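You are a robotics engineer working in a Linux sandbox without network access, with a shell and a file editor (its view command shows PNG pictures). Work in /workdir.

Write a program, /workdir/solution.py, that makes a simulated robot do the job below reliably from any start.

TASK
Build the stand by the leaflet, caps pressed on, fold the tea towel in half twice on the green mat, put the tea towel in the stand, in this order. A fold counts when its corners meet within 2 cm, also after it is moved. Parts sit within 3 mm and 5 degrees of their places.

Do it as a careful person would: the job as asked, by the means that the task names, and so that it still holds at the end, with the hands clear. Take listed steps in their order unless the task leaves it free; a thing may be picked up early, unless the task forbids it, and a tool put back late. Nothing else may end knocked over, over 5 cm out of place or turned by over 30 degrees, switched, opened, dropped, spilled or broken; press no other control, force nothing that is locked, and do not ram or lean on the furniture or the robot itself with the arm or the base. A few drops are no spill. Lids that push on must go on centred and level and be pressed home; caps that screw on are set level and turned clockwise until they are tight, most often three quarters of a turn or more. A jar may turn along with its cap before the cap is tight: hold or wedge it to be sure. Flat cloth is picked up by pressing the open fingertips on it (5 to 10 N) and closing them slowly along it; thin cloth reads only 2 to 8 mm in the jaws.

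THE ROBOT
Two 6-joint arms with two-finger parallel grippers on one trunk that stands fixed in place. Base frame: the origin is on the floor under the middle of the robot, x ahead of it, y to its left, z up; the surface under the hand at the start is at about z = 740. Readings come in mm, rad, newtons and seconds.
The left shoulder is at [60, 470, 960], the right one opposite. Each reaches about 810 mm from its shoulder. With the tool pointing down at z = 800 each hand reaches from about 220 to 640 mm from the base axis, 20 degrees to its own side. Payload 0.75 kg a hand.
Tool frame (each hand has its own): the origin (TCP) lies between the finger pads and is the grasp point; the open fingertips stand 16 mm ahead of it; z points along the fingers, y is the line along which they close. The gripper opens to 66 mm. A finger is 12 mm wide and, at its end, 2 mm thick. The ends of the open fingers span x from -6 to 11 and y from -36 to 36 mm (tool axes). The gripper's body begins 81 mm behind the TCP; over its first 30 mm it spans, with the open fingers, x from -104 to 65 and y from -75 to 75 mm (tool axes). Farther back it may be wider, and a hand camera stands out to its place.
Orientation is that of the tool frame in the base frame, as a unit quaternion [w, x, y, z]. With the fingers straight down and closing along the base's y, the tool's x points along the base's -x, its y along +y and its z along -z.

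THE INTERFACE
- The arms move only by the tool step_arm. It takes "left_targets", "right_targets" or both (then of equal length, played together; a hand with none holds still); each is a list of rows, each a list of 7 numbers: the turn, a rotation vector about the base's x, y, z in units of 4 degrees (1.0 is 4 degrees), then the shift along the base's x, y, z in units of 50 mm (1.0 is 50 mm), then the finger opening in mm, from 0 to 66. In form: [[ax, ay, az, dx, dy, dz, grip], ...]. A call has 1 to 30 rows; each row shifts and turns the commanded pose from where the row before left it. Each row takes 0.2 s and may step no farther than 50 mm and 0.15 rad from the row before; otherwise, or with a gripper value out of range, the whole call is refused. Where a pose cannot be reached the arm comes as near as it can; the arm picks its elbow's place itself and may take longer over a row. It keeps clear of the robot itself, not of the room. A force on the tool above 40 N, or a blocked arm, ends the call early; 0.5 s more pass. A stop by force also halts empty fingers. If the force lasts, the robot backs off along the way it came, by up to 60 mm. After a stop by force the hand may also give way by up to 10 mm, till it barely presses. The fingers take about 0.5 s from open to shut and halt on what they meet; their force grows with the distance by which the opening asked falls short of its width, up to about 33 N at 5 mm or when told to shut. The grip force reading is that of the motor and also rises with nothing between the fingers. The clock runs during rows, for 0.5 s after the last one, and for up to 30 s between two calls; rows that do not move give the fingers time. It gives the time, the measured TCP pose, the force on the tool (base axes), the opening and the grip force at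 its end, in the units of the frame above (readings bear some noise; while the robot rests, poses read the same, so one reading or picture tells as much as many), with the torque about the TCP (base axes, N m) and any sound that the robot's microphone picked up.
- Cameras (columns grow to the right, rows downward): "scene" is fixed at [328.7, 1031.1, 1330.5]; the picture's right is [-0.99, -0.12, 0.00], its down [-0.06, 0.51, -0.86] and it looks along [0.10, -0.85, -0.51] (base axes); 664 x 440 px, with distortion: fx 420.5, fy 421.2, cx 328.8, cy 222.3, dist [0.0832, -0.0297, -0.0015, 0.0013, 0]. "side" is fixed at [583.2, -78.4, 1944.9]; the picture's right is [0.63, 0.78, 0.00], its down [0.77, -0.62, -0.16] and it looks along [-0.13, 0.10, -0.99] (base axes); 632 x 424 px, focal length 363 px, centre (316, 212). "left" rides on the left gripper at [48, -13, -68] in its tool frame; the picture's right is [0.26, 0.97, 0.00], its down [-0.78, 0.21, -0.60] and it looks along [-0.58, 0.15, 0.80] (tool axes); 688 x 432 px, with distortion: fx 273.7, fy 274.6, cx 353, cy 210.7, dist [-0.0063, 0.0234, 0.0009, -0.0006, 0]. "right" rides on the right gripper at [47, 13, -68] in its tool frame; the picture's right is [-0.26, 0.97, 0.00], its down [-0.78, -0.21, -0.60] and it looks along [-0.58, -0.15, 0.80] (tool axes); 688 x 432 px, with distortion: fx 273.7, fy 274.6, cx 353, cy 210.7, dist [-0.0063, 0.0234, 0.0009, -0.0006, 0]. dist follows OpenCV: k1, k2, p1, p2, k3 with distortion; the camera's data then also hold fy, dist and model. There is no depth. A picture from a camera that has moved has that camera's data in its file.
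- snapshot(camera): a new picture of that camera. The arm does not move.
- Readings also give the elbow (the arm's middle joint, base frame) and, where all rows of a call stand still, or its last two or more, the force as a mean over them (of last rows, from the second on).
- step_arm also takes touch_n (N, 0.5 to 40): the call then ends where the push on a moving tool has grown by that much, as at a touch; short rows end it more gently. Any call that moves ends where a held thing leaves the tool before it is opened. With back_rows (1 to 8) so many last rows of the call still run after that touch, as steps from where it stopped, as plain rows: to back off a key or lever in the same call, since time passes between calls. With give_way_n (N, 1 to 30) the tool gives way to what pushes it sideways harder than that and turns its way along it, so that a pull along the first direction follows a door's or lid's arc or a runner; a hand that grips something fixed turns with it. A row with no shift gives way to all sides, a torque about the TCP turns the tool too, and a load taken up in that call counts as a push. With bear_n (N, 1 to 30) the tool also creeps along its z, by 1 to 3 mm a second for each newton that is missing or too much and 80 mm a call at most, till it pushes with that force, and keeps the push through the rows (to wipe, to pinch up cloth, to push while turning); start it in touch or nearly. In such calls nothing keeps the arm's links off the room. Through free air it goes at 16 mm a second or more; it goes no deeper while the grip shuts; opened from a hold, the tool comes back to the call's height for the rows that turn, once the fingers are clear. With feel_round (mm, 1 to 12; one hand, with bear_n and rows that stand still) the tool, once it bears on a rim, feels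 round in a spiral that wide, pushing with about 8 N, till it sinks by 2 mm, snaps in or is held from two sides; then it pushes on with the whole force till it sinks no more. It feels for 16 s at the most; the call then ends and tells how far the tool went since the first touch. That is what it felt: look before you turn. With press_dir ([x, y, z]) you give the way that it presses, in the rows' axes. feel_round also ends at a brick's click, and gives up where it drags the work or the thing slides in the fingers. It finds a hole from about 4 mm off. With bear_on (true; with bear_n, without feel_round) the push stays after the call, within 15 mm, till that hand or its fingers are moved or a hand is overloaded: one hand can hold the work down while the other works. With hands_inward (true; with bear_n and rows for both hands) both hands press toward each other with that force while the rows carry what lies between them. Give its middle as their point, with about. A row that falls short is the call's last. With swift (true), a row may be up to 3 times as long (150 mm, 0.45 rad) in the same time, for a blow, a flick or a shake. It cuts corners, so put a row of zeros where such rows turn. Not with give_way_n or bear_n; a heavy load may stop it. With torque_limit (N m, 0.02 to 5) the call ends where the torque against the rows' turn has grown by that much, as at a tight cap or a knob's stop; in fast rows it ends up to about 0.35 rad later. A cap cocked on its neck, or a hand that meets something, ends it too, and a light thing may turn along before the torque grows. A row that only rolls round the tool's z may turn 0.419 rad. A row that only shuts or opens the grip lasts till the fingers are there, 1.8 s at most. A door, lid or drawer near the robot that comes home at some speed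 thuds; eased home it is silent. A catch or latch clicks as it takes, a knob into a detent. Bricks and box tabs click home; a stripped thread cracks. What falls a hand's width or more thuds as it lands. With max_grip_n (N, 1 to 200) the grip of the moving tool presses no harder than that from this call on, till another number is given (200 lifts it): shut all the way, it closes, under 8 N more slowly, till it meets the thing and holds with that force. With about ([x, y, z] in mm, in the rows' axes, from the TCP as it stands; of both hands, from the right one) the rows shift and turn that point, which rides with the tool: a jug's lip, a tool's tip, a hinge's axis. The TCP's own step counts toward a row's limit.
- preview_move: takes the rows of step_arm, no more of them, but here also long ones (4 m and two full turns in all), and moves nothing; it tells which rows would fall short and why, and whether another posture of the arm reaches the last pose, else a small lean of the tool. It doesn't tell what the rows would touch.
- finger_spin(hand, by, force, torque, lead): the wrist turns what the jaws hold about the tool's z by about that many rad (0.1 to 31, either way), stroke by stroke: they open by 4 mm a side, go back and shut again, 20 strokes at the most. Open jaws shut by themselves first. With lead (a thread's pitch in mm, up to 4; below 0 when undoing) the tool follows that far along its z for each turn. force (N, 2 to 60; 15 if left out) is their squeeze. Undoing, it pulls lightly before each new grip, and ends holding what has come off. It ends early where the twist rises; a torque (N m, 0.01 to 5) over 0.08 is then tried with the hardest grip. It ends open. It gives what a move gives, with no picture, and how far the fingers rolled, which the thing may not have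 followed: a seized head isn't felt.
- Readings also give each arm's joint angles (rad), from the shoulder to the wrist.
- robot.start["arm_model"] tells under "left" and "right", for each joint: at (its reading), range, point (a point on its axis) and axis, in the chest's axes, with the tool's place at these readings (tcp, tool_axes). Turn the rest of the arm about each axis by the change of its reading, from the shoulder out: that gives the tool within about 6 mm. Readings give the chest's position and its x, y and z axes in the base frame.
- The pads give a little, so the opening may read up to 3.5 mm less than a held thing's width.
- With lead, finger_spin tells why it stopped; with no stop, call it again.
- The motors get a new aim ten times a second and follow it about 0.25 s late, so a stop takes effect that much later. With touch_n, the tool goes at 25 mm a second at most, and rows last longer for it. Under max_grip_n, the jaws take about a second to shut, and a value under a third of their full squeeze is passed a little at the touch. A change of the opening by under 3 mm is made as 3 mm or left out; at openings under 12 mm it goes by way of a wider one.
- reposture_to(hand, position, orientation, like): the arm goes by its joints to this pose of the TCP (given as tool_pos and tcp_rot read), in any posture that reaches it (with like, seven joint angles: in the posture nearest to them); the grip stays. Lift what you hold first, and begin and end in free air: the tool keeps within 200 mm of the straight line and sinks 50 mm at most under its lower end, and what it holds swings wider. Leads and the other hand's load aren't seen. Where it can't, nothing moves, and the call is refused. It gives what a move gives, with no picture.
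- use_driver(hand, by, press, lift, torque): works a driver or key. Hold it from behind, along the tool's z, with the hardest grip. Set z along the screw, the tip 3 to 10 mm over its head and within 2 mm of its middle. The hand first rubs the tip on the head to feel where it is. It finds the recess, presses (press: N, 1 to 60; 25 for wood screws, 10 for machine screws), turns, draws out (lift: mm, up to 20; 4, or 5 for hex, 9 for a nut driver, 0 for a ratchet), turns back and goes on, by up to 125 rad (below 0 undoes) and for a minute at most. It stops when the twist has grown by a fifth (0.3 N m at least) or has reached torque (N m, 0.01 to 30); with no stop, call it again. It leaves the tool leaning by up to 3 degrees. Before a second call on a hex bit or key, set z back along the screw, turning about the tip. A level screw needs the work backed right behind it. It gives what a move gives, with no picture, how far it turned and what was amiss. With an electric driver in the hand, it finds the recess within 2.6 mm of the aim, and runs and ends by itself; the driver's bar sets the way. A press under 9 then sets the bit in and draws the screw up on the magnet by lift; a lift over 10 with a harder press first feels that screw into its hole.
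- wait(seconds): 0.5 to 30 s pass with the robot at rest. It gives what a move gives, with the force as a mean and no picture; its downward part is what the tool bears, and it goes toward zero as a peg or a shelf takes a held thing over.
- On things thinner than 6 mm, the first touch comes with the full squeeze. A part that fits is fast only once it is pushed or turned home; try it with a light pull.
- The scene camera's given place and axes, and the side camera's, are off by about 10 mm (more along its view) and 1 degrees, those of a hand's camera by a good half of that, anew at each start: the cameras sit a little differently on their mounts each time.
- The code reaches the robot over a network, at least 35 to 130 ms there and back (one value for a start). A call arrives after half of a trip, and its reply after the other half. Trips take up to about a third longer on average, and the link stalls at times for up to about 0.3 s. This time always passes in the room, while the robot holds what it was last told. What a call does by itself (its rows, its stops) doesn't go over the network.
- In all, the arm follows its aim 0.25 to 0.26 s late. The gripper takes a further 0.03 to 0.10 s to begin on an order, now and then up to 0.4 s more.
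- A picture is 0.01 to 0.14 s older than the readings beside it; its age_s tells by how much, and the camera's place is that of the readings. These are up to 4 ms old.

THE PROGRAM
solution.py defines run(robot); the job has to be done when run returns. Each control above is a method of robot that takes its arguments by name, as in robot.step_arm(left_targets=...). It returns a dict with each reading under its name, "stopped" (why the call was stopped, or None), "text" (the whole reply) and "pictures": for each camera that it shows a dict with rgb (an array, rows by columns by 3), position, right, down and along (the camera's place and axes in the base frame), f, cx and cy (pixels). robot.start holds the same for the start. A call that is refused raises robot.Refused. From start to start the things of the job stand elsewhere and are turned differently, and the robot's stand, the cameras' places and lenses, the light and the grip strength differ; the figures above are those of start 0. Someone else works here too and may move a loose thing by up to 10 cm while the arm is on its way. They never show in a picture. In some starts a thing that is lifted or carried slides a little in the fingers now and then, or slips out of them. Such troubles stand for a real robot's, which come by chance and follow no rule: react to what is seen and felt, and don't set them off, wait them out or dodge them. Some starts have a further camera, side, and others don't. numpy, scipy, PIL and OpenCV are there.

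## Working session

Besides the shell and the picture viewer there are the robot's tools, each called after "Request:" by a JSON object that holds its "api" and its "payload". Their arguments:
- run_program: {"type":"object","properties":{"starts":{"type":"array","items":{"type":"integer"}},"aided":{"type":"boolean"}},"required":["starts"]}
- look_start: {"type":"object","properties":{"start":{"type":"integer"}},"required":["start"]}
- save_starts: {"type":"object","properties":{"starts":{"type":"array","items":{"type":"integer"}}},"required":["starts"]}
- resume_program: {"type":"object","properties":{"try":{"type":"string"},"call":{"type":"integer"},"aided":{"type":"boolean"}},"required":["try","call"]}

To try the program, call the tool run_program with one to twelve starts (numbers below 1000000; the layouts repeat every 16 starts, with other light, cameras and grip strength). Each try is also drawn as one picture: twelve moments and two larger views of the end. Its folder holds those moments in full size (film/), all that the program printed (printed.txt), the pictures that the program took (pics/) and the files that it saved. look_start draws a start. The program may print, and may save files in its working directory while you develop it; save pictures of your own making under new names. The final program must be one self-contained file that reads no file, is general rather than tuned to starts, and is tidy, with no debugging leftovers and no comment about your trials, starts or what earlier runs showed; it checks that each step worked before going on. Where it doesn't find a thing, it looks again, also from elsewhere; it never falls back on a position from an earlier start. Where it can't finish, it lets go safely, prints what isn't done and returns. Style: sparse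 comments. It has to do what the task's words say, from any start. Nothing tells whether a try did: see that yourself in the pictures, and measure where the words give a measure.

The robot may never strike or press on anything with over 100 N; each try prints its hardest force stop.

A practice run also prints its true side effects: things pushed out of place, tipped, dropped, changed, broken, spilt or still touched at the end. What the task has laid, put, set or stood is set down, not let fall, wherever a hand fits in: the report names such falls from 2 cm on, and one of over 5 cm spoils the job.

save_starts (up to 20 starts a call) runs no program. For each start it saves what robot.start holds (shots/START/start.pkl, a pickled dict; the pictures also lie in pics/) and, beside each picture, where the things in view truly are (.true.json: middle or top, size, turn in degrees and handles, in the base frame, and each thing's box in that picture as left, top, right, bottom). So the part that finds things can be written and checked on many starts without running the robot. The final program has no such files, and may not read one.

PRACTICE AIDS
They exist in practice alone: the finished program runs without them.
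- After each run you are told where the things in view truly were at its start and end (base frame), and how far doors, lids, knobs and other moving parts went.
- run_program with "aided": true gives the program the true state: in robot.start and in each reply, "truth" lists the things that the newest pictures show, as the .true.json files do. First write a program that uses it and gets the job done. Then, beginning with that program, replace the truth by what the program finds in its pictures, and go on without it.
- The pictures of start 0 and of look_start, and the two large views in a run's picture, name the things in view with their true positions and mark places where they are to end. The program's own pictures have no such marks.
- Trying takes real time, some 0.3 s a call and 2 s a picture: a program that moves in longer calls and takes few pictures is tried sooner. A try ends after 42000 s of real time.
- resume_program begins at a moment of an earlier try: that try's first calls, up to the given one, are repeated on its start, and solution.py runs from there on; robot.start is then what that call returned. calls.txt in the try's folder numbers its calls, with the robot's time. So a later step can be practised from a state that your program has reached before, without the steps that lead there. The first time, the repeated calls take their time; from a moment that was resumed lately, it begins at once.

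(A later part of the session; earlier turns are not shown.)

Request:
{"api": "run_program", "payload": {"starts": [0]}}

```text
start 0: the program ran to its end; ended at 226 s after 193 calls; force stops 0; side effects: none; picture: runs/025_start0/film.png
truly, at the start (base frame, mm): stand middle [499.0, -344.0, 779.0], turned -98.0 degrees; long slat middle [328.0, 432.0, 754.0], turned -87.0 degrees; long slat middle [371.0, 435.0, 754.0], turned -87.0 degrees; long slat middle [414.0, 437.0, 754.0], turned -87.0 degrees; long slat middle [457.0, 440.0, 754.0], turned -87.0 degrees; short slat middle [497.0, 482.0, 754.0], turned -87.0 degrees; short slat middle [540.0, 484.0, 754.0], turned -87.0 degrees; short slat middle [583.0, 486.0, 754.0], turned -87.0 degrees; short slat middle [628.0, 520.0, 754.0], turned 86.0 degrees; price board middle [499.0, -344.0, 778.0], turned -98.0 degrees; dowel cap middle [514.0, 295.0, 758.0], turned -160.0 degrees; dowel cap middle [628.0, 310.0, 758.0], turned -46.0 degrees; tea towel middle [433.0, 32.0, 741.0], its own corners [[327.0, 261.0, 741.0], [262.0, -134.0, 733.0], [532.0, -190.0, 741.0], [599.0, 205.0, 741.0]], 100% lying open; green mat top [485.0, 30.0, 740.0], turned -90.0 degrees; stand top [499.0, -344.0, 752.0], turned -98.0 degrees
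truly, at the end (base frame, mm): stand middle [499.0, -344.0, 779.0], turned -98.0 degrees; long slat middle [328.0, 432.0, 754.0], turned -87.0 degrees; long slat middle [371.0, 435.0, 754.0], turned -87.0 degrees; long slat middle [414.0, 437.0, 754.0], turned -87.0 degrees; long slat middle [457.0, 440.0, 754.0], turned -87.0 degrees; short slat middle [497.0, 482.0, 754.0], turned -87.0 degrees; short slat middle [540.0, 484.0, 754.0], turned -87.0 degrees; short slat middle [583.0, 486.0, 754.0], turned -87.0 degrees; short slat middle [628.0, 520.0, 754.0], turned 86.0 degrees; price board middle [499.0, -344.0, 778.0], turned -98.0 degrees; dowel cap middle [514.0, 295.0, 758.0], turned -160.0 degrees; dowel cap middle [628.0, 310.0, 758.0], turned -46.0 degrees; tea towel middle [433.0, 32.0, 741.0], its own corners [[327.0, 261.0, 741.0], [262.0, -134.0, 733.0], [532.0, -190.0, 741.0], [599.0, 205.0, 741.0]], 100% lying open; green mat top [485.0, 30.0, 740.0], turned -90.0 degrees; stand top [499.0, -344.0, 752.0], turned -98.0 degrees
```

```bash
cd /workdir && sed -n 1,92p runs/025_start0/log.txt | cut -c1-150
```

```text
pose 0 1 4.0 0
   [ 0.    0.32  0.34  0.   -0.67 -0.  ] [-0.01  0.15  0.51 -0.   -0.66 -0.01] [-0.27  0.38 -0.09 -0.    0.36  0.26]
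   [ 0.    0.33  0.33  0.   -0.67  0.  ] [ 0.03  0.17  0.52  0.   -0.69  0.03] [-0.24  0.22  0.09 -0.    0.33  0.29]
   [ 0.    0.34  0.32  0.   -0.66 -0.  ] [-0.02  0.44  0.21 -0.   -0.65 -0.02] [-0.25  0.32 -0.02 -0.    0.35  0.27]
   [ 0.    0.35  0.31  0.   -0.66  0.  ] [ 0.02  0.36  0.2   0.   -0.56  0.02] [-0.23  0.34 -0.14 -0.    0.44  0.3 ]
   [ 0.    0.35  0.3   0.   -0.66  0.  ] [-0.03  0.34  0.34 -0.   -0.8  -0.14] [-0.26  0.33 -0.1  -0.    0.3   0.16]
   [ 0.    0.36  0.29  0.   -0.66  0.  ] [ 0.    0.35  0.25  0.   -0.48  0.  ] [-0.26  0.32 -0.15 -0.    0.48  0.16]
   [ 0.    0.37  0.28  0.   -0.65 -0.  ] [ 0.03  0.45  0.34  0.   -0.8   0.03] [-0.23  0.4  -0.09 -0.    0.33  0.18]
   [ 0.    0.38  0.27  0.   -0.65  0.  ] [-0.    0.25  0.26 -0.   -0.62 -0.  ] [-0.23  0.28 -0.11 -0.    0.36  0.18]
   [ 0.    0.38  0.26  0.   -0.65  0.  ] [-0.01  0.52  0.17  0.   -0.58 -0.02] [-0.25  0.42 -0.2  -0.    0.43  0.17]
   [ 0.    0.39  0.25  0.   -0.64 -0.  ] [-0.    0.21  0.65 -0.   -0.97 -0.  ] [-0.25  0.23  0.19 -0.    0.1   0.16]
pose 0 4 4.0 0
   [ 0.    0.32  0.34  0.   -0.67 -0.  ] [ 0.03  0.46  0.43  0.   -0.89  0.03] [ 0.39  0.25  0.42 -0.14 -0.26  0.25]
   [ 0.    0.33  0.33  0.   -0.67  0.  ] [ 0.01  0.37  0.19  0.   -0.56  0.01] [ 0.4   0.29  0.28 -0.14 -0.15  0.26]
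   [ 0.    0.34  0.32  0.   -0.66 -0.  ] [-0.04  0.22  0.38 -0.   -0.6  -0.04] [ 0.36  0.17  0.34 -0.14 -0.1   0.22]
   [ 0.    0.35  0.31  0.   -0.66  0.  ] [ 0.01  0.23  0.49  0.   -0.73  0.01] [ 0.36  0.06  0.52 -0.14 -0.16  0.23]
   [ 0.    0.35  0.3   0.   -0.66  0.  ] [-0.    0.48  0.24  0.   -0.6  -0.  ] [ 0.36  0.19  0.45 -0.14 -0.11  0.22]
   [ 0.    0.36  0.29  0.   -0.66  0.  ] [-0.01  0.22  0.45 -0.   -0.79 -0.01] [ 0.35  0.05  0.61 -0.14 -0.24  0.21]
   [ 0.    0.37  0.28  0.   -0.65 -0.  ] [-0.    0.53  0.2   0.   -0.73 -0.  ] [ 0.35  0.21  0.53 -0.14 -0.33  0.21]
   [ 0.    0.38  0.27  0.   -0.65  0.  ] [ 0.01  0.49  0.04  0.   -0.54  0.01] [ 0.36  0.33  0.3  -0.14 -0.21  0.22]
   [ 0.    0.38  0.26  0.   -0.65  0.  ] [ 0.    0.55  0.18  0.   -0.5  -0.  ] [ 0.36  0.49  0.22 -0.14 -0.06  0.22]
   [ 0.    0.39  0.25  0.   -0.64 -0.  ] [ 0.02  0.23  0.21 -0.   -0.78  0.02] [ 0.38  0.33  0.17 -0.15 -0.2   0.24]
pose 0 2 4.0 1
   [ 0.12  0.32  0.34  0.1  -0.67  0.1 ] [-0.    0.46  0.22  0.   -0.68 -0.01] [ 0.14  0.41 -0.08 -0.12  0.43 -0.15]
   [ 0.12  0.33  0.33  0.1  -0.67  0.1 ] [ 0.01  0.47  0.25  0.   -0.72  0.35] [ 0.03  0.55 -0.17 -0.22  0.38  0.1 ]
   [ 0.12  0.34  0.32  0.1  -0.66  0.1 ] [ 0.01  0.07  0.66  0.   -0.84  0.12] [-0.09  0.28  0.16 -0.32  0.19  0.13]
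   [ 0.12  0.35  0.31  0.1  -0.66  0.1 ] [ 0.02  0.43  0.14  0.   -0.57  0.13] [-0.18  0.37 -0.01 -0.42  0.29  0.16]
   [ 0.12  0.35  0.3   0.1  -0.66  0.1 ] [ 0.04  0.51  0.08  0.39 -0.48  0.08] [-0.27  0.52 -0.24 -0.12  0.47  0.14]
   [ 0.12  0.36  0.29  0.1  -0.66  0.1 ] [ 0.13  0.41  0.54  0.01 -0.84  0.  ] [-0.26  0.57  0.01 -0.22  0.28  0.04]
   [ 0.12  0.37  0.28  0.1  -0.65  0.1 ] [ 0.22  0.5  -0.02  0.   -0.48  0.1 ] [-0.15  0.7  -0.29 -0.31  0.45  0.05]
   [ 0.12  0.38  0.27  0.1  -0.65  0.1 ] [ 0.09  0.27  0.25  0.   -0.63  0.09] [-0.18  0.6  -0.31 -0.41  0.47  0.03]
   [ 0.12  0.38  0.26  0.1  -0.65  0.1 ] [ 0.04  0.3   0.62  0.54 -1.27 -0.01] [-0.26  0.52  0.04  0.03 -0.16 -0.08]
   [ 0.12  0.39  0.25  0.1  -0.64  0.1 ] [ 0.02  0.33  0.2   0.   -0.64  0.01] [-0.35  0.45 -0.01 -0.07 -0.16 -0.17]
pose 0 2 2.0 1
   [ 0.12  0.16  0.17  0.1  -0.33  0.1 ] [ 0.02  0.37 -0.02  0.   -0.23  0.02] [ 0.28  0.47  0.02 -0.2   0.16  0.05]
   [ 0.12  0.16  0.17  0.1  -0.33  0.1 ] [-0.01  0.04  0.43 -0.   -0.47 -0.  ] [ 0.16  0.34  0.28 -0.3   0.02 -0.05]
   [ 0.12  0.16  0.17  0.1  -0.33  0.1 ] [-0.04  0.25  0.14  0.51 -0.74  0.08] [ 0.    0.43  0.25  0.11 -0.38 -0.07]
   [ 0.12  0.17  0.17  0.1  -0.33  0.1 ] [0.02 0.32 0.01 0.   0.01 0.01] [-0.1   0.59  0.09  0.01 -0.04 -0.16]
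   [ 0.12  0.17  0.16  0.1  -0.33  0.1 ] [ 0.01  0.24 -0.07  0.   -0.16  0.12] [-0.22  0.65 -0.14 -0.09  0.13 -0.14]
   [ 0.12  0.17  0.16  0.1  -0.33  0.1 ] [ 0.26  0.16  0.1   0.   -0.25  0.26] [-0.08  0.64 -0.21 -0.19  0.21  0.02]
   [ 0.12  0.17  0.16  0.1  -0.33  0.1 ] [ 0.13  0.22  0.09 -0.   -0.42  0.13] [-0.07  0.69 -0.28 -0.29  0.12  0.05]
   [ 0.12  0.17  0.16  0.1  -0.33  0.1 ] [ 0.03  0.31  0.08  0.39 -0.27  0.07] [-0.16  0.82 -0.36  0.01  0.17  0.02]
   [ 0.12  0.18  0.15  0.1  -0.33  0.1 ] [-0.01 -0.01  0.36  0.   -0.35 -0.01] [-0.29  0.64 -0.16 -0.09  0.15 -0.09]
   [ 0.12  0.18  0.15  0.1  -0.33  0.1 ] [ 0.13  0.07  0.27  0.   -0.35  0.01] [-0.28  0.53 -0.03 -0.19  0.13 -0.18]
pose 1 1 4.0 0
   [ 0.    0.19  0.44  0.   -0.63  0.  ] [-0.01  0.2   0.17  0.   -0.37 -0.01] [-0.19  0.79 -0.56  0.25  0.52  0.05]
   [ 0.    0.2   0.42  0.   -0.62  0.  ] [ 0.01  0.18  0.73  0.   -0.91  0.01] [-0.18  0.78 -0.26  0.25  0.24  0.06]
   [ 0.    0.21  0.41  0.   -0.62  0.  ] [-0.02  0.31  0.18  0.   -0.49 -0.02] [-0.19  0.88 -0.49  0.25  0.36  0.04]
   [ 0.    0.22  0.39  0.   -0.61  0.  ] [ 0.01  0.11  0.52  0.   -0.63  0.01] [-0.18  0.78 -0.36  0.25  0.34  0.06]
   [ 0.    0.22  0.38  0.   -0.6   0.  ] [-0.01  0.04  0.67  0.   -0.71 -0.01] [-0.19  0.6  -0.07  0.25  0.23  0.05]
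   [ 0.    0.23  0.37  0.   -0.6   0.  ] [ 0.03  0.3   0.38  0.   -0.68  0.03] [-0.15  0.66 -0.06  0.25  0.14  0.08]
   [ 0.    0.24  0.35  0.   -0.59  0.  ] [-0.04  0.32  0.09 -0.   -0.41 -0.04] [-0.2   0.74 -0.32  0.25  0.33  0.03]
   [ 0.    0.25  0.34  0.   -0.59  0.  ] [ 0.03  0.29  0.38  0.   -0.67  0.03] [-0.16  0.78 -0.28  0.25  0.25  0.07]
   [ 0.    0.26  0.32  0.   -0.58  0.  ] [-0.01  0.27  0.29  0.   -0.57 -0.01] [-0.18  0.8  -0.31  0.25  0.26  0.05]
   [ 0.    0.27  0.31  0.   -0.58  0.  ] [-0.01  0.3   0.21 -0.   -0.51 -0.17] [-0.18  0.83 -0.41  0.25  0.33 -0.12]
pose 1 4 4.0 0
   [ 0.    0.19  0.44  0.   -0.63  0.  ] [ 0.01  0.45 -0.13  0.   -0.32  0.01] [ 0.35  0.72 -0.29  0.15  0.27 -0.29]
   [ 0.    0.2   0.42  0.   -0.62  0.  ] [-0.01  0.15  0.43 -0.   -0.58 -0.01] [ 0.34  0.67 -0.28  0.15  0.31 -0.3 ]
   [ 0.    0.21  0.41  0.   -0.62  0.  ] [-0.04  0.23  0.81  0.   -1.03  0.12] [ 0.3   0.69  0.12  0.15 -0.1  -0.18]
   [ 0.    0.22  0.39  0.   -0.61  0.  ] [-0.    0.23  0.32 -0.   -0.56 -0.  ] [ 0.3   0.7   0.05  0.15 -0.05 -0.18]
   [ 0.    0.22  0.38  0.   -0.6   0.  ] [-0.01  0.04  0.7   0.05 -0.58 -0.11] [ 0.28  0.52  0.37  0.2  -0.03 -0.29]
   [ 0.    0.23  0.37  0.   -0.6   0.  ] [-0.01  0.23  0.18 -0.05 -0.56  0.  ] [ 0.27  0.51  0.18  0.15  0.01 -0.28]
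   [ 0.    0.24  0.35  0.   -0.59  0.  ] [ 0.02  0.59 -0.07  0.   -0.52  0.02] [ 0.3   0.86 -0.24  0.15  0.08 -0.26]
   [ 0.    0.25  0.34  0.   -0.59  0.  ] [ 0.   -0.03  0.62 -0.   -0.6   0.  ] [ 0.3   0.59  0.05  0.15  0.07 -0.26]
   [ 0.    0.26  0.32  0.   -0.58  0.  ] [ 0.    0.27  0.33 -0.   -0.61  0.  ] [ 0.3   0.6   0.05  0.15  0.04 -0.26]
   [ 0.    0.27  0.31  0.   -0.58  0.  ] [-0.01  0.08  0.58 -0.   -0.65 -0.01] [ 0.29  0.42  0.32  0.15 -0.04 -0.27]
pose 1 2 4.0 1
   [ 0.12  0.19  0.44  0.1  -0.63  0.1 ] [-0.02  0.11  0.59  0.   -0.7  -0.02] [-0.27  0.12  0.73  0.   -0.35 -0.23]
   [ 0.12  0.2   0.42  0.1  -0.62  0.1 ] [-0.02  0.28  0.45  0.05 -0.58  0.13] [-0.41  0.2   0.76 -0.05 -0.31 -0.19]
   [ 0.12  0.21  0.41  0.1  -0.62  0.1 ] [ 0.07  0.61 -0.29  0.21  0.04  0.18] [-0.46  0.6   0.06  0.06  0.35 -0.11]
   [ 0.12  0.22  0.39  0.1  -0.61  0.1 ] [-0.01  0.22  0.38  0.11 -0.81 -0.2 ] [-0.59  0.61  0.04  0.07  0.15 -0.41]
   [ 0.12  0.22  0.38  0.1  -0.6   0.1 ] [ 0.23  0.1   0.59  0.   -0.69  0.06] [-0.48  0.48  0.25 -0.03  0.07 -0.45]
   [ 0.12  0.23  0.37  0.1  -0.6   0.1 ] [ 0.18  0.53  0.22  0.11 -0.7   0.15] [-0.42  0.78  0.1  -0.02 -0.03 -0.41]
   [ 0.12  0.24  0.35  0.1  -0.59  0.1 ] [ 0.05  0.15  0.12  0.   -0.53  0.05] [-0.49  0.69 -0.13 -0.12  0.04 -0.46]
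   [ 0.12  0.25  0.34  0.1  -0.59  0.1 ] [ 0.14  0.33  0.22  0.16 -0.34  0.25] [-0.47  0.77 -0.25 -0.06  0.28 -0.3 ]
   [ 0.12  0.26  0.32  0.1  -0.58  0.1 ] [ 0.24  0.35  0.03  0.   -0.39  0.24] [-0.35  0.86 -0.54 -0.15  0.48 -0.17]
   [ 0.12  0.27  0.31  0.1  -0.58  0.1 ] [ 0.08 -0.03  0.84  0.   -0.81  0.06] [-0.39  0.56 -0.01 -0.25  0.24 -0.2 ]
pose 1 2 2.0 1
   [ 0.12  0.09  0.22  0.1  -0.32  0.1 ] [-0.01  0.    0.4   0.05 -0.51 -0.02] [ 0.05  0.75 -0.09  0.05  0.04 -0.09]
   [ 0.12  0.1   0.22  0.1  -0.31  0.1 ] [-0.02  0.14 -0.02  0.1  -0.07  0.04] [-0.09  0.79 -0.32  0.05  0.29 -0.15]
   [ 0.12  0.1   0.21  0.1  -0.31  0.1 ] [-0.    0.13  0.42  0.16 -0.34  0.13] [-0.21  0.82 -0.12  0.11  0.26 -0.12]
   [ 0.12  0.1   0.21  0.1  -0.31  0.1 ] [-0.02 -0.06  0.11  0.05 -0.15 -0.03] [-0.36  0.66 -0.22  0.06  0.42 -0.26]
   [ 0.12  0.1   0.21  0.1  -0.31  0.1 ] [ 0.01  0.32 -0.04  0.   -0.27  0.01] [-0.47  0.87 -0.47 -0.04  0.46 -0.35]
   [ 0.12  0.1   0.2   0.1  -0.31  0.1 ] [ 0.17  0.23 -0.04  0.   -0.19  0.17] [-0.42  0.99 -0.71 -0.14  0.57 -0.28]
   [ 0.12  0.11  0.2   0.1  -0.31  0.1 ] [ 0.22  0.35  0.01  0.   -0.11  0.22] [-0.31  1.24 -0.9  -0.24  0.77 -0.16]
   [ 0.12  0.11  0.2   0.1  -0.3   0.1 ] [ 0.05  0.03  0.34  0.05 -0.47  0.2 ] [-0.39  1.16 -0.76 -0.28  0.61 -0.06]
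   [ 0.12  0.11  0.19  0.1  -0.3   0.1 ] [ 0.12  0.18  0.02  0.11 -0.15 -0.07] [-0.39  1.23 -0.93 -0.28  0.76 -0.24]
   [ 0.12  0.11  0.19  0.1  -0.3   0.1 ] [-0.01 -0.05  0.49  0.53 -0.69  0.1 ] [-0.52  1.07 -0.63  0.15  0.36 -0.23]
pose 2 1 4.0 0
   [ 0.    0.41  0.36  0.   -0.77  0.  ] [-0.01  0.3   0.27  0.03 -0.69 -0.03] [-0.43  0.47 -0.32  0.12  0.15 -0.21]
   [ 0.    0.42  0.35  0.   -0.77  0.  ] [-0.01  0.39  0.36  0.1  -0.62 -0.07] [-0.45  0.45 -0.31  0.22  0.3  -0.28]
   [ 0.    0.43  0.34  0.   -0.77  0.  ] [ 0.08  0.45  0.36 -0.1  -0.94  0.14] [-0.36  0.46 -0.29  0.12  0.13 -0.14]
```

```bash
cd /workdir/dev && python3 - <<'E'
from lib import *
E=records('025_start0','step')
A=Arm('right',start(0))
P=[(n,A.fk(L[0][1]),A.fk(L[0][2])) for _,n,L in E]
for n,a,r in P[:50]:
    u=toward(A.natural_heading(r[:3,3])); v=np.cross(UP,u); d=(r-a)[:3,3]
    print(n,np.array([d@u,d@v,d[2]]),deg(turn_of(r@inverse(a))))
E
sed -n 1,12p ../runs/025_start0/calls.txt | cut -c1-400; ls ../runs/025_start0
```

```text
2 [-4.94 -2.36 -7.26] [-0.08  1.21 -0.53]
3 [-0.32 -1.93 -2.84] [-0.04  0.64 -0.53]
4 [-1.14 -1.99 -2.34] [-0.04  0.64 -0.53]
5 [-1.94 -1.74 -2.04] [-0.04  0.64 -0.53]
6 [-1.46 -1.87 -2.24] [-0.04  0.64 -0.53]
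7 [-1.17 -1.69 -1.84] [-0.04  0.64 -0.53]
8 [-0.89 -1.9  -1.95] [-0.04  0.53 -0.41]
9 [-1.21 -1.89 -1.65] [-0.04  0.64 -0.41]
10 [-1.21 -1.69 -2.55] [-0.04  0.64 -0.41]
11 [-1.03 -1.7  -1.55] [-0.04  0.53 -0.41]
12 [-0.95 -1.8  -2.15] [-0.04  0.64 -0.41]
13 [-1.97 -1.84 -2.56] [-0.04  0.53 -0.41]
14 [ -4.84   2.06 -17.11] [-0.17  2.66  0.3 ]
15 [-1.91  2.18 -2.44] [-0.15  0.41  0.2 ]
16 [-1.81  2.38 -3.84] [-0.15  0.41  0.2 ]
17 [-1.42  2.46 -3.44] [-0.15  0.41  0.2 ]
18 [-1.86  2.19 -2.84] [-0.15  0.41  0.21]
19 [-2.57  2.23 -2.84] [-0.15  0.41  0.21]
20 [-2.58  2.24 -3.45] [-0.16  0.52  0.21]
21 [-2.9   2.16 -3.15] [-0.15  0.41  0.21]
22 [-2.42  2.13 -3.95] [-0.15  0.41  0.21]
23 [-1.63  2.18 -3.75] [-0.15  0.41  0.21]
24 [-1.95  2.2  -4.55] [-0.16  0.64  0.21]
25 [-0.95  2.35 -3.16] [-0.14  0.29  0.22]
26 [ -4.79   1.61 -15.41] [-0.17  2.55  0.41]
27 [-2.06  1.86 -2.24] [-0.06  0.76  0.31]
28 [-1.48  0.63 -2.64] [-0.15  0.75  0.34]
29 [-0.99 -0.49 -3.24] [-0.24  0.75  0.02]
30 [-2.   -1.61 -2.85] [-0.32  0.63 -0.07]
31 [-1.41 -2.63 -2.65] [-0.41  0.62 -0.15]
32 [-0.93 -2.33 -2.76] [-0.15  0.75 -0.34]
33 [-1.89 -2.54 -4.26] [-0.24  0.85 -0.19]
34 [-0.9  -2.07 -3.87] [-0.32  0.85 -0.04]
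35 [-0.67 -2.55 -2.97] [-0.4   0.72 -0.  ]
36 [-0.55 -1.81 -3.98] [-0.01  0.4  -0.19]
37 [-0.15 -2.8  -3.28] [-0.08  0.27 -0.15]
38 [ -3.9    3.87 -17.01] [0.24 2.34 0.21]
39 [-1.67  2.48 -2.94] [-0.12  0.52  0.3 ]
40 [-1.18  1.45 -3.54] [-0.22  0.63  0.32]
41 [-2.09  0.21 -3.84] [-0.31  0.63  0.34]
42 [-0.62  0.33 -4.34] [0.08 0.3  0.02]
43 [-1.12 -0.73 -4.74] [-0.03  0.64  0.05]
44 [-0.42 -1.86 -4.14] [-0.12  0.63 -0.04]
45 [-0.31 -1.15 -3.75] [-0.21  0.63 -0.01]
46 [ 0.35 -1.38 -3.75] [-0.29  0.51  0.02]
47 [ 0.44 -1.17 -4.35] [-0.04  0.63 -0.18]
48 [-0.47 -2.39 -3.96] [-0.12  0.62 -0.15]
49 [-1.02 -2.63 -3.76] [-0.21  0.62 -0.  ]
50 [-2.61 -1.77 -9.62] [-0.34  1.   -0.59]
51 [-0.4  -0.79 -5.72] [-0.01  0.79 -0.29]
1 2.0 s reposture_to
2 4.1 s step_arm
3 5.7 s step_arm
4 6.5 s step_arm
5 7.3 s step_arm
6 8.1 s step_arm
7 8.9 s step_arm
8 9.6 s step_arm
9 10.4 s step_arm
10 11.2 s step_arm
11 12.0 s step_arm
12 12.8 s step_arm
calls.txt
film
film.png
log.pkl
log.txt
pics
printed.txt
solution.py
```

```bash
cd /workdir/dev && python3 - <<'E'
from lib import *
E=records('025_start0','step')
A=Arm('right',start(0))
D=[]
for _,n,L in E:
    a,r=A.fk(L[0][1]),A.fk(L[0][2])
    u=toward(A.natural_heading(r[:3,3])); v=np.cross(UP,u); d=(r-a)[:3,3]
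    D.append([d@u,d@v,d[2]])
D=np.array(D).reshape(4,4,12,3)[:,:,2:]
for var in range(4):
    print(var,[np.sqrt(((D[:,var,m:]-D[:,var,:-m])**2).mean((0,1)))[[0,2]] for m in (1,2,4,6)])
print(D[...,0].reshape(16,10).round(1)); print(D[...,2].reshape(16,10).round(1))
E
```

```text
0 [array([0.47, 0.47]), array([0.55, 0.48]), array([0.78, 0.55]), array([0.88, 0.63])]
1 [array([0.71, 0.72]), array([0.9 , 0.76]), array([0.91, 0.68]), array([0.78, 0.86])]
2 [array([0.72, 0.73]), array([0.83, 0.84]), array([1.04, 0.96]), array([1.33, 0.67])]
3 [array([0.61, 0.8 ]), array([0.79, 0.9 ]), array([1.  , 1.04]), array([1.19, 1.3 ])]
[[-1.1 -1.9 -1.5 -1.2 -0.9 -1.2 -1.2 -1.  -0.9 -2. ]
 [-1.8 -1.4 -1.9 -2.6 -2.6 -2.9 -2.4 -1.6 -1.9 -0.9]
 [-1.5 -1.  -2.  -1.4 -0.9 -1.9 -0.9 -0.7 -0.6 -0.2]
 [-1.2 -2.1 -0.6 -1.1 -0.4 -0.3  0.3  0.4 -0.5 -1. ]
 [-0.1 -0.5 -0.1 -0.5 -1.3 -1.2 -0.7 -0.7 -0.7 -0.5]
 [-0.4 -0.6 -1.  -1.  -2.4 -1.6 -0.4 -1.4 -1.4 -2.2]
 [-2.2 -2.7 -2.2 -1.5 -2.1 -1.5 -0.5 -1.  -0.4 -1.8]
 [-0.6 -0.4 -1.3 -1.2 -0.5  0.1 -0.1 -0.1  0.1  0.2]
 [ 1.   0.4  0.8  0.2 -0.1 -0.6 -0.5  0.1 -0.6  0.1]
 [ 0.2 -0.   1.2 -0.6 -0.1  0.6  0.2 -0.2  0.   0.5]
 [ 1.9  0.9  0.7  1.1  1.3  0.4 -0.5  0.2 -0.6 -0.3]
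 [ 1.1  0.4  0.4 -0.1  0.5 -0.9 -0.8 -1.1 -0.3 -0.6]
 [-1.  -1.6 -1.6 -1.3 -1.4 -0.7 -0.4  0.1 -0.4 -0.1]
 [-1.  -1.7 -2.  -1.5 -0.5 -1.4 -2.2 -2.3 -2.  -1.3]
 [-0.7 -0.9 -1.  -1.3 -1.6 -0.7 -0.9 -1.3 -3.2 -2.3]
 [-4.3 -3.4 -2.9 -2.2 -1.8 -2.3 -2.9 -2.5 -2.4 -2.4]]
[[-2.3 -2.  -2.2 -1.8 -1.9 -1.6 -2.5 -1.6 -2.2 -2.6]
 [-3.8 -3.4 -2.8 -2.8 -3.4 -3.1 -3.9 -3.8 -4.6 -3.2]
 [-2.6 -3.2 -2.8 -2.7 -2.8 -4.3 -3.9 -3.  -4.  -3.3]
 [-3.5 -3.8 -4.3 -4.7 -4.1 -3.7 -3.7 -4.4 -4.  -3.8]
 [-4.4 -5.8 -5.6 -5.3 -5.1 -5.8 -5.2 -5.8 -5.8 -5.6]
 [-5.1 -4.7 -6.9 -6.7 -6.6 -5.6 -6.7 -5.6 -5.8 -5.4]
 [-4.8 -5.7 -5.8 -5.8 -5.7 -7.7 -5.7 -5.8 -5.3 -5.2]
 [-6.4 -5.6 -6.9 -4.9 -5.6 -5.5 -6.8 -6.8 -6.6 -6.6]
 [-1.3 -1.2 -1.4 -1.1 -1.4 -1.7 -1.6 -1.9 -2.1 -2.5]
 [-1.8 -2.2 -1.6 -2.4 -1.7 -1.5 -2.1 -2.7 -1.9 -2. ]
 [-2.  -1.6 -1.1 -0.9 -1.5 -0.7 -1.4 -2.1 -1.8 -1.2]
 [-2.2 -2.9 -3.  -1.9 -1.  -1.8 -2.5 -2.5 -1.7 -2.1]
 [-2.9 -3.  -2.9 -3.1 -2.9 -2.9 -3.9 -3.8 -3.6 -3.6]
 [-3.7 -3.9 -4.3 -3.2 -4.  -4.4 -4.5 -4.2 -4.4 -4.3]
 [-4.4 -4.1 -3.6 -3.7 -4.2 -4.5 -3.6 -3.7 -3.1 -3.3]
 [-6.3 -4.2 -5.3 -4.8 -4.6 -3.5 -3.  -2.7 -3.6 -3.6]]
```

```bash
cd /workdir && cat > dev/e20.py <<'E'
def run(robot):
    try:
        rig = Hands(robot); R = rig.right
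        rig.resync(R, rest_pose(R))
        def J(): return deg(np.array(rig.reply['right_joint angles']))[[0, 1, 2, 3, 4, 5, 6]]
        def rep(tag):
            a, r = R.fk(R.aim), R.fk(R.read); u = toward(R.natural_heading(r[:3, 3])); v = np.cross(UP, u); d = (r - a)[:3, 3]
            say(tag, np.array([d @ u, d @ v, d[2]]), deg(turn_of(r @ inverse(a))), deg(R.read - R.aim), J(), r[:3, 3])
        top = tool_pose([480, -445, 900], 0.1)
        def begin(name):
            rig.move(R, raised(top, 40)); rig.move(R, top, speed=60); say(name); rep('  0')
            q0 = R.ik(top); return q0, R.lag(q0, R.slack)
        q0, lag = begin('reposture')
        for k in range(12):
            R.aim = R.ik(raised(top, -4 * (k + 1))) - lag; aim = R.fk(R.aim)
            x, y, z, w = Rotation.from_matrix(aim[:3, :3]).as_quat()
            rig.take(robot.reposture_to(hand=R.name, position=aim[:3, 3].tolist(), orientation=[w, x, y, z])); rep('   ')
        say(rig.clock)
        R.goal = R.pose
        q0, lag = begin('zeros')
        for k in range(10):
            rig.send({R: [R.aim] * 3}); rep('   ')
        for j, step in ((1, 0.3), (4, 0.15), (3, 0.15), (5, 0.15), (2, 0.15)):
            q0, lag = begin(f'joint {j}')
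            mid = R.read - R.lag(R.read, np.zeros(6)); rig.send({R: [mid]}); rep('  m')
            for k in range(12):
                rig.send({R: [mid + rad(step) * (k + 1) * np.eye(6)[j]]}); rep('   ')
            R.goal = R.pose
    except Exception:
        say(traceback.format_exc())
E
python3 dev/build.py dev/devtools.py dev/e20.py
```

```text
(no output)
```

Request:
{"api": "run_program", "payload": {"starts": [0]}}

```text
start 0: the program ran to its end; ended at 97 s after 102 calls; force stops 0; side effects: none; picture: runs/026_start0/film.png
truly, at the start (base frame, mm): stand middle [499.0, -344.0, 779.0], turned -98.0 degrees; long slat middle [328.0, 432.0, 754.0], turned -87.0 degrees; long slat middle [371.0, 435.0, 754.0], turned -87.0 degrees; long slat middle [414.0, 437.0, 754.0], turned -87.0 degrees; long slat middle [457.0, 440.0, 754.0], turned -87.0 degrees; short slat middle [497.0, 482.0, 754.0], turned -87.0 degrees; short slat middle [540.0, 484.0, 754.0], turned -87.0 degrees; short slat middle [583.0, 486.0, 754.0], turned -87.0 degrees; short slat middle [628.0, 520.0, 754.0], turned 86.0 degrees; price board middle [499.0, -344.0, 778.0], turned -98.0 degrees; dowel cap middle [514.0, 295.0, 758.0], turned -160.0 degrees; dowel cap middle [628.0, 310.0, 758.0], turned -46.0 degrees; tea towel middle [433.0, 32.0, 741.0], its own corners [[327.0, 261.0, 741.0], [262.0, -134.0, 733.0], [532.0, -190.0, 741.0], [599.0, 205.0, 741.0]], 100% lying open; green mat top [485.0, 30.0, 740.0], turned -90.0 degrees; stand top [499.0, -344.0, 752.0], turned -98.0 degrees
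truly, at the end (base frame, mm): stand middle [499.0, -344.0, 779.0], turned -98.0 degrees; long slat middle [328.0, 432.0, 754.0], turned -87.0 degrees; long slat middle [371.0, 435.0, 754.0], turned -87.0 degrees; long slat middle [414.0, 437.0, 754.0], turned -87.0 degrees; long slat middle [457.0, 440.0, 754.0], turned -87.0 degrees; short slat middle [497.0, 482.0, 754.0], turned -87.0 degrees; short slat middle [540.0, 484.0, 754.0], turned -87.0 degrees; short slat middle [583.0, 486.0, 754.0], turned -87.0 degrees; short slat middle [628.0, 520.0, 754.0], turned 86.0 degrees; price board middle [499.0, -344.0, 778.0], turned -98.0 degrees; dowel cap middle [514.0, 295.0, 758.0], turned -160.0 degrees; dowel cap middle [628.0, 310.0, 758.0], turned -46.0 degrees; tea towel middle [433.0, 32.0, 741.0], its own corners [[327.0, 261.0, 741.0], [262.0, -134.0, 733.0], [532.0, -190.0, 741.0], [599.0, 205.0, 741.0]], 100% lying open; green mat top [485.0, 30.0, 740.0], turned -90.0 degrees; stand top [499.0, -344.0, 752.0], turned -98.0 degrees
```

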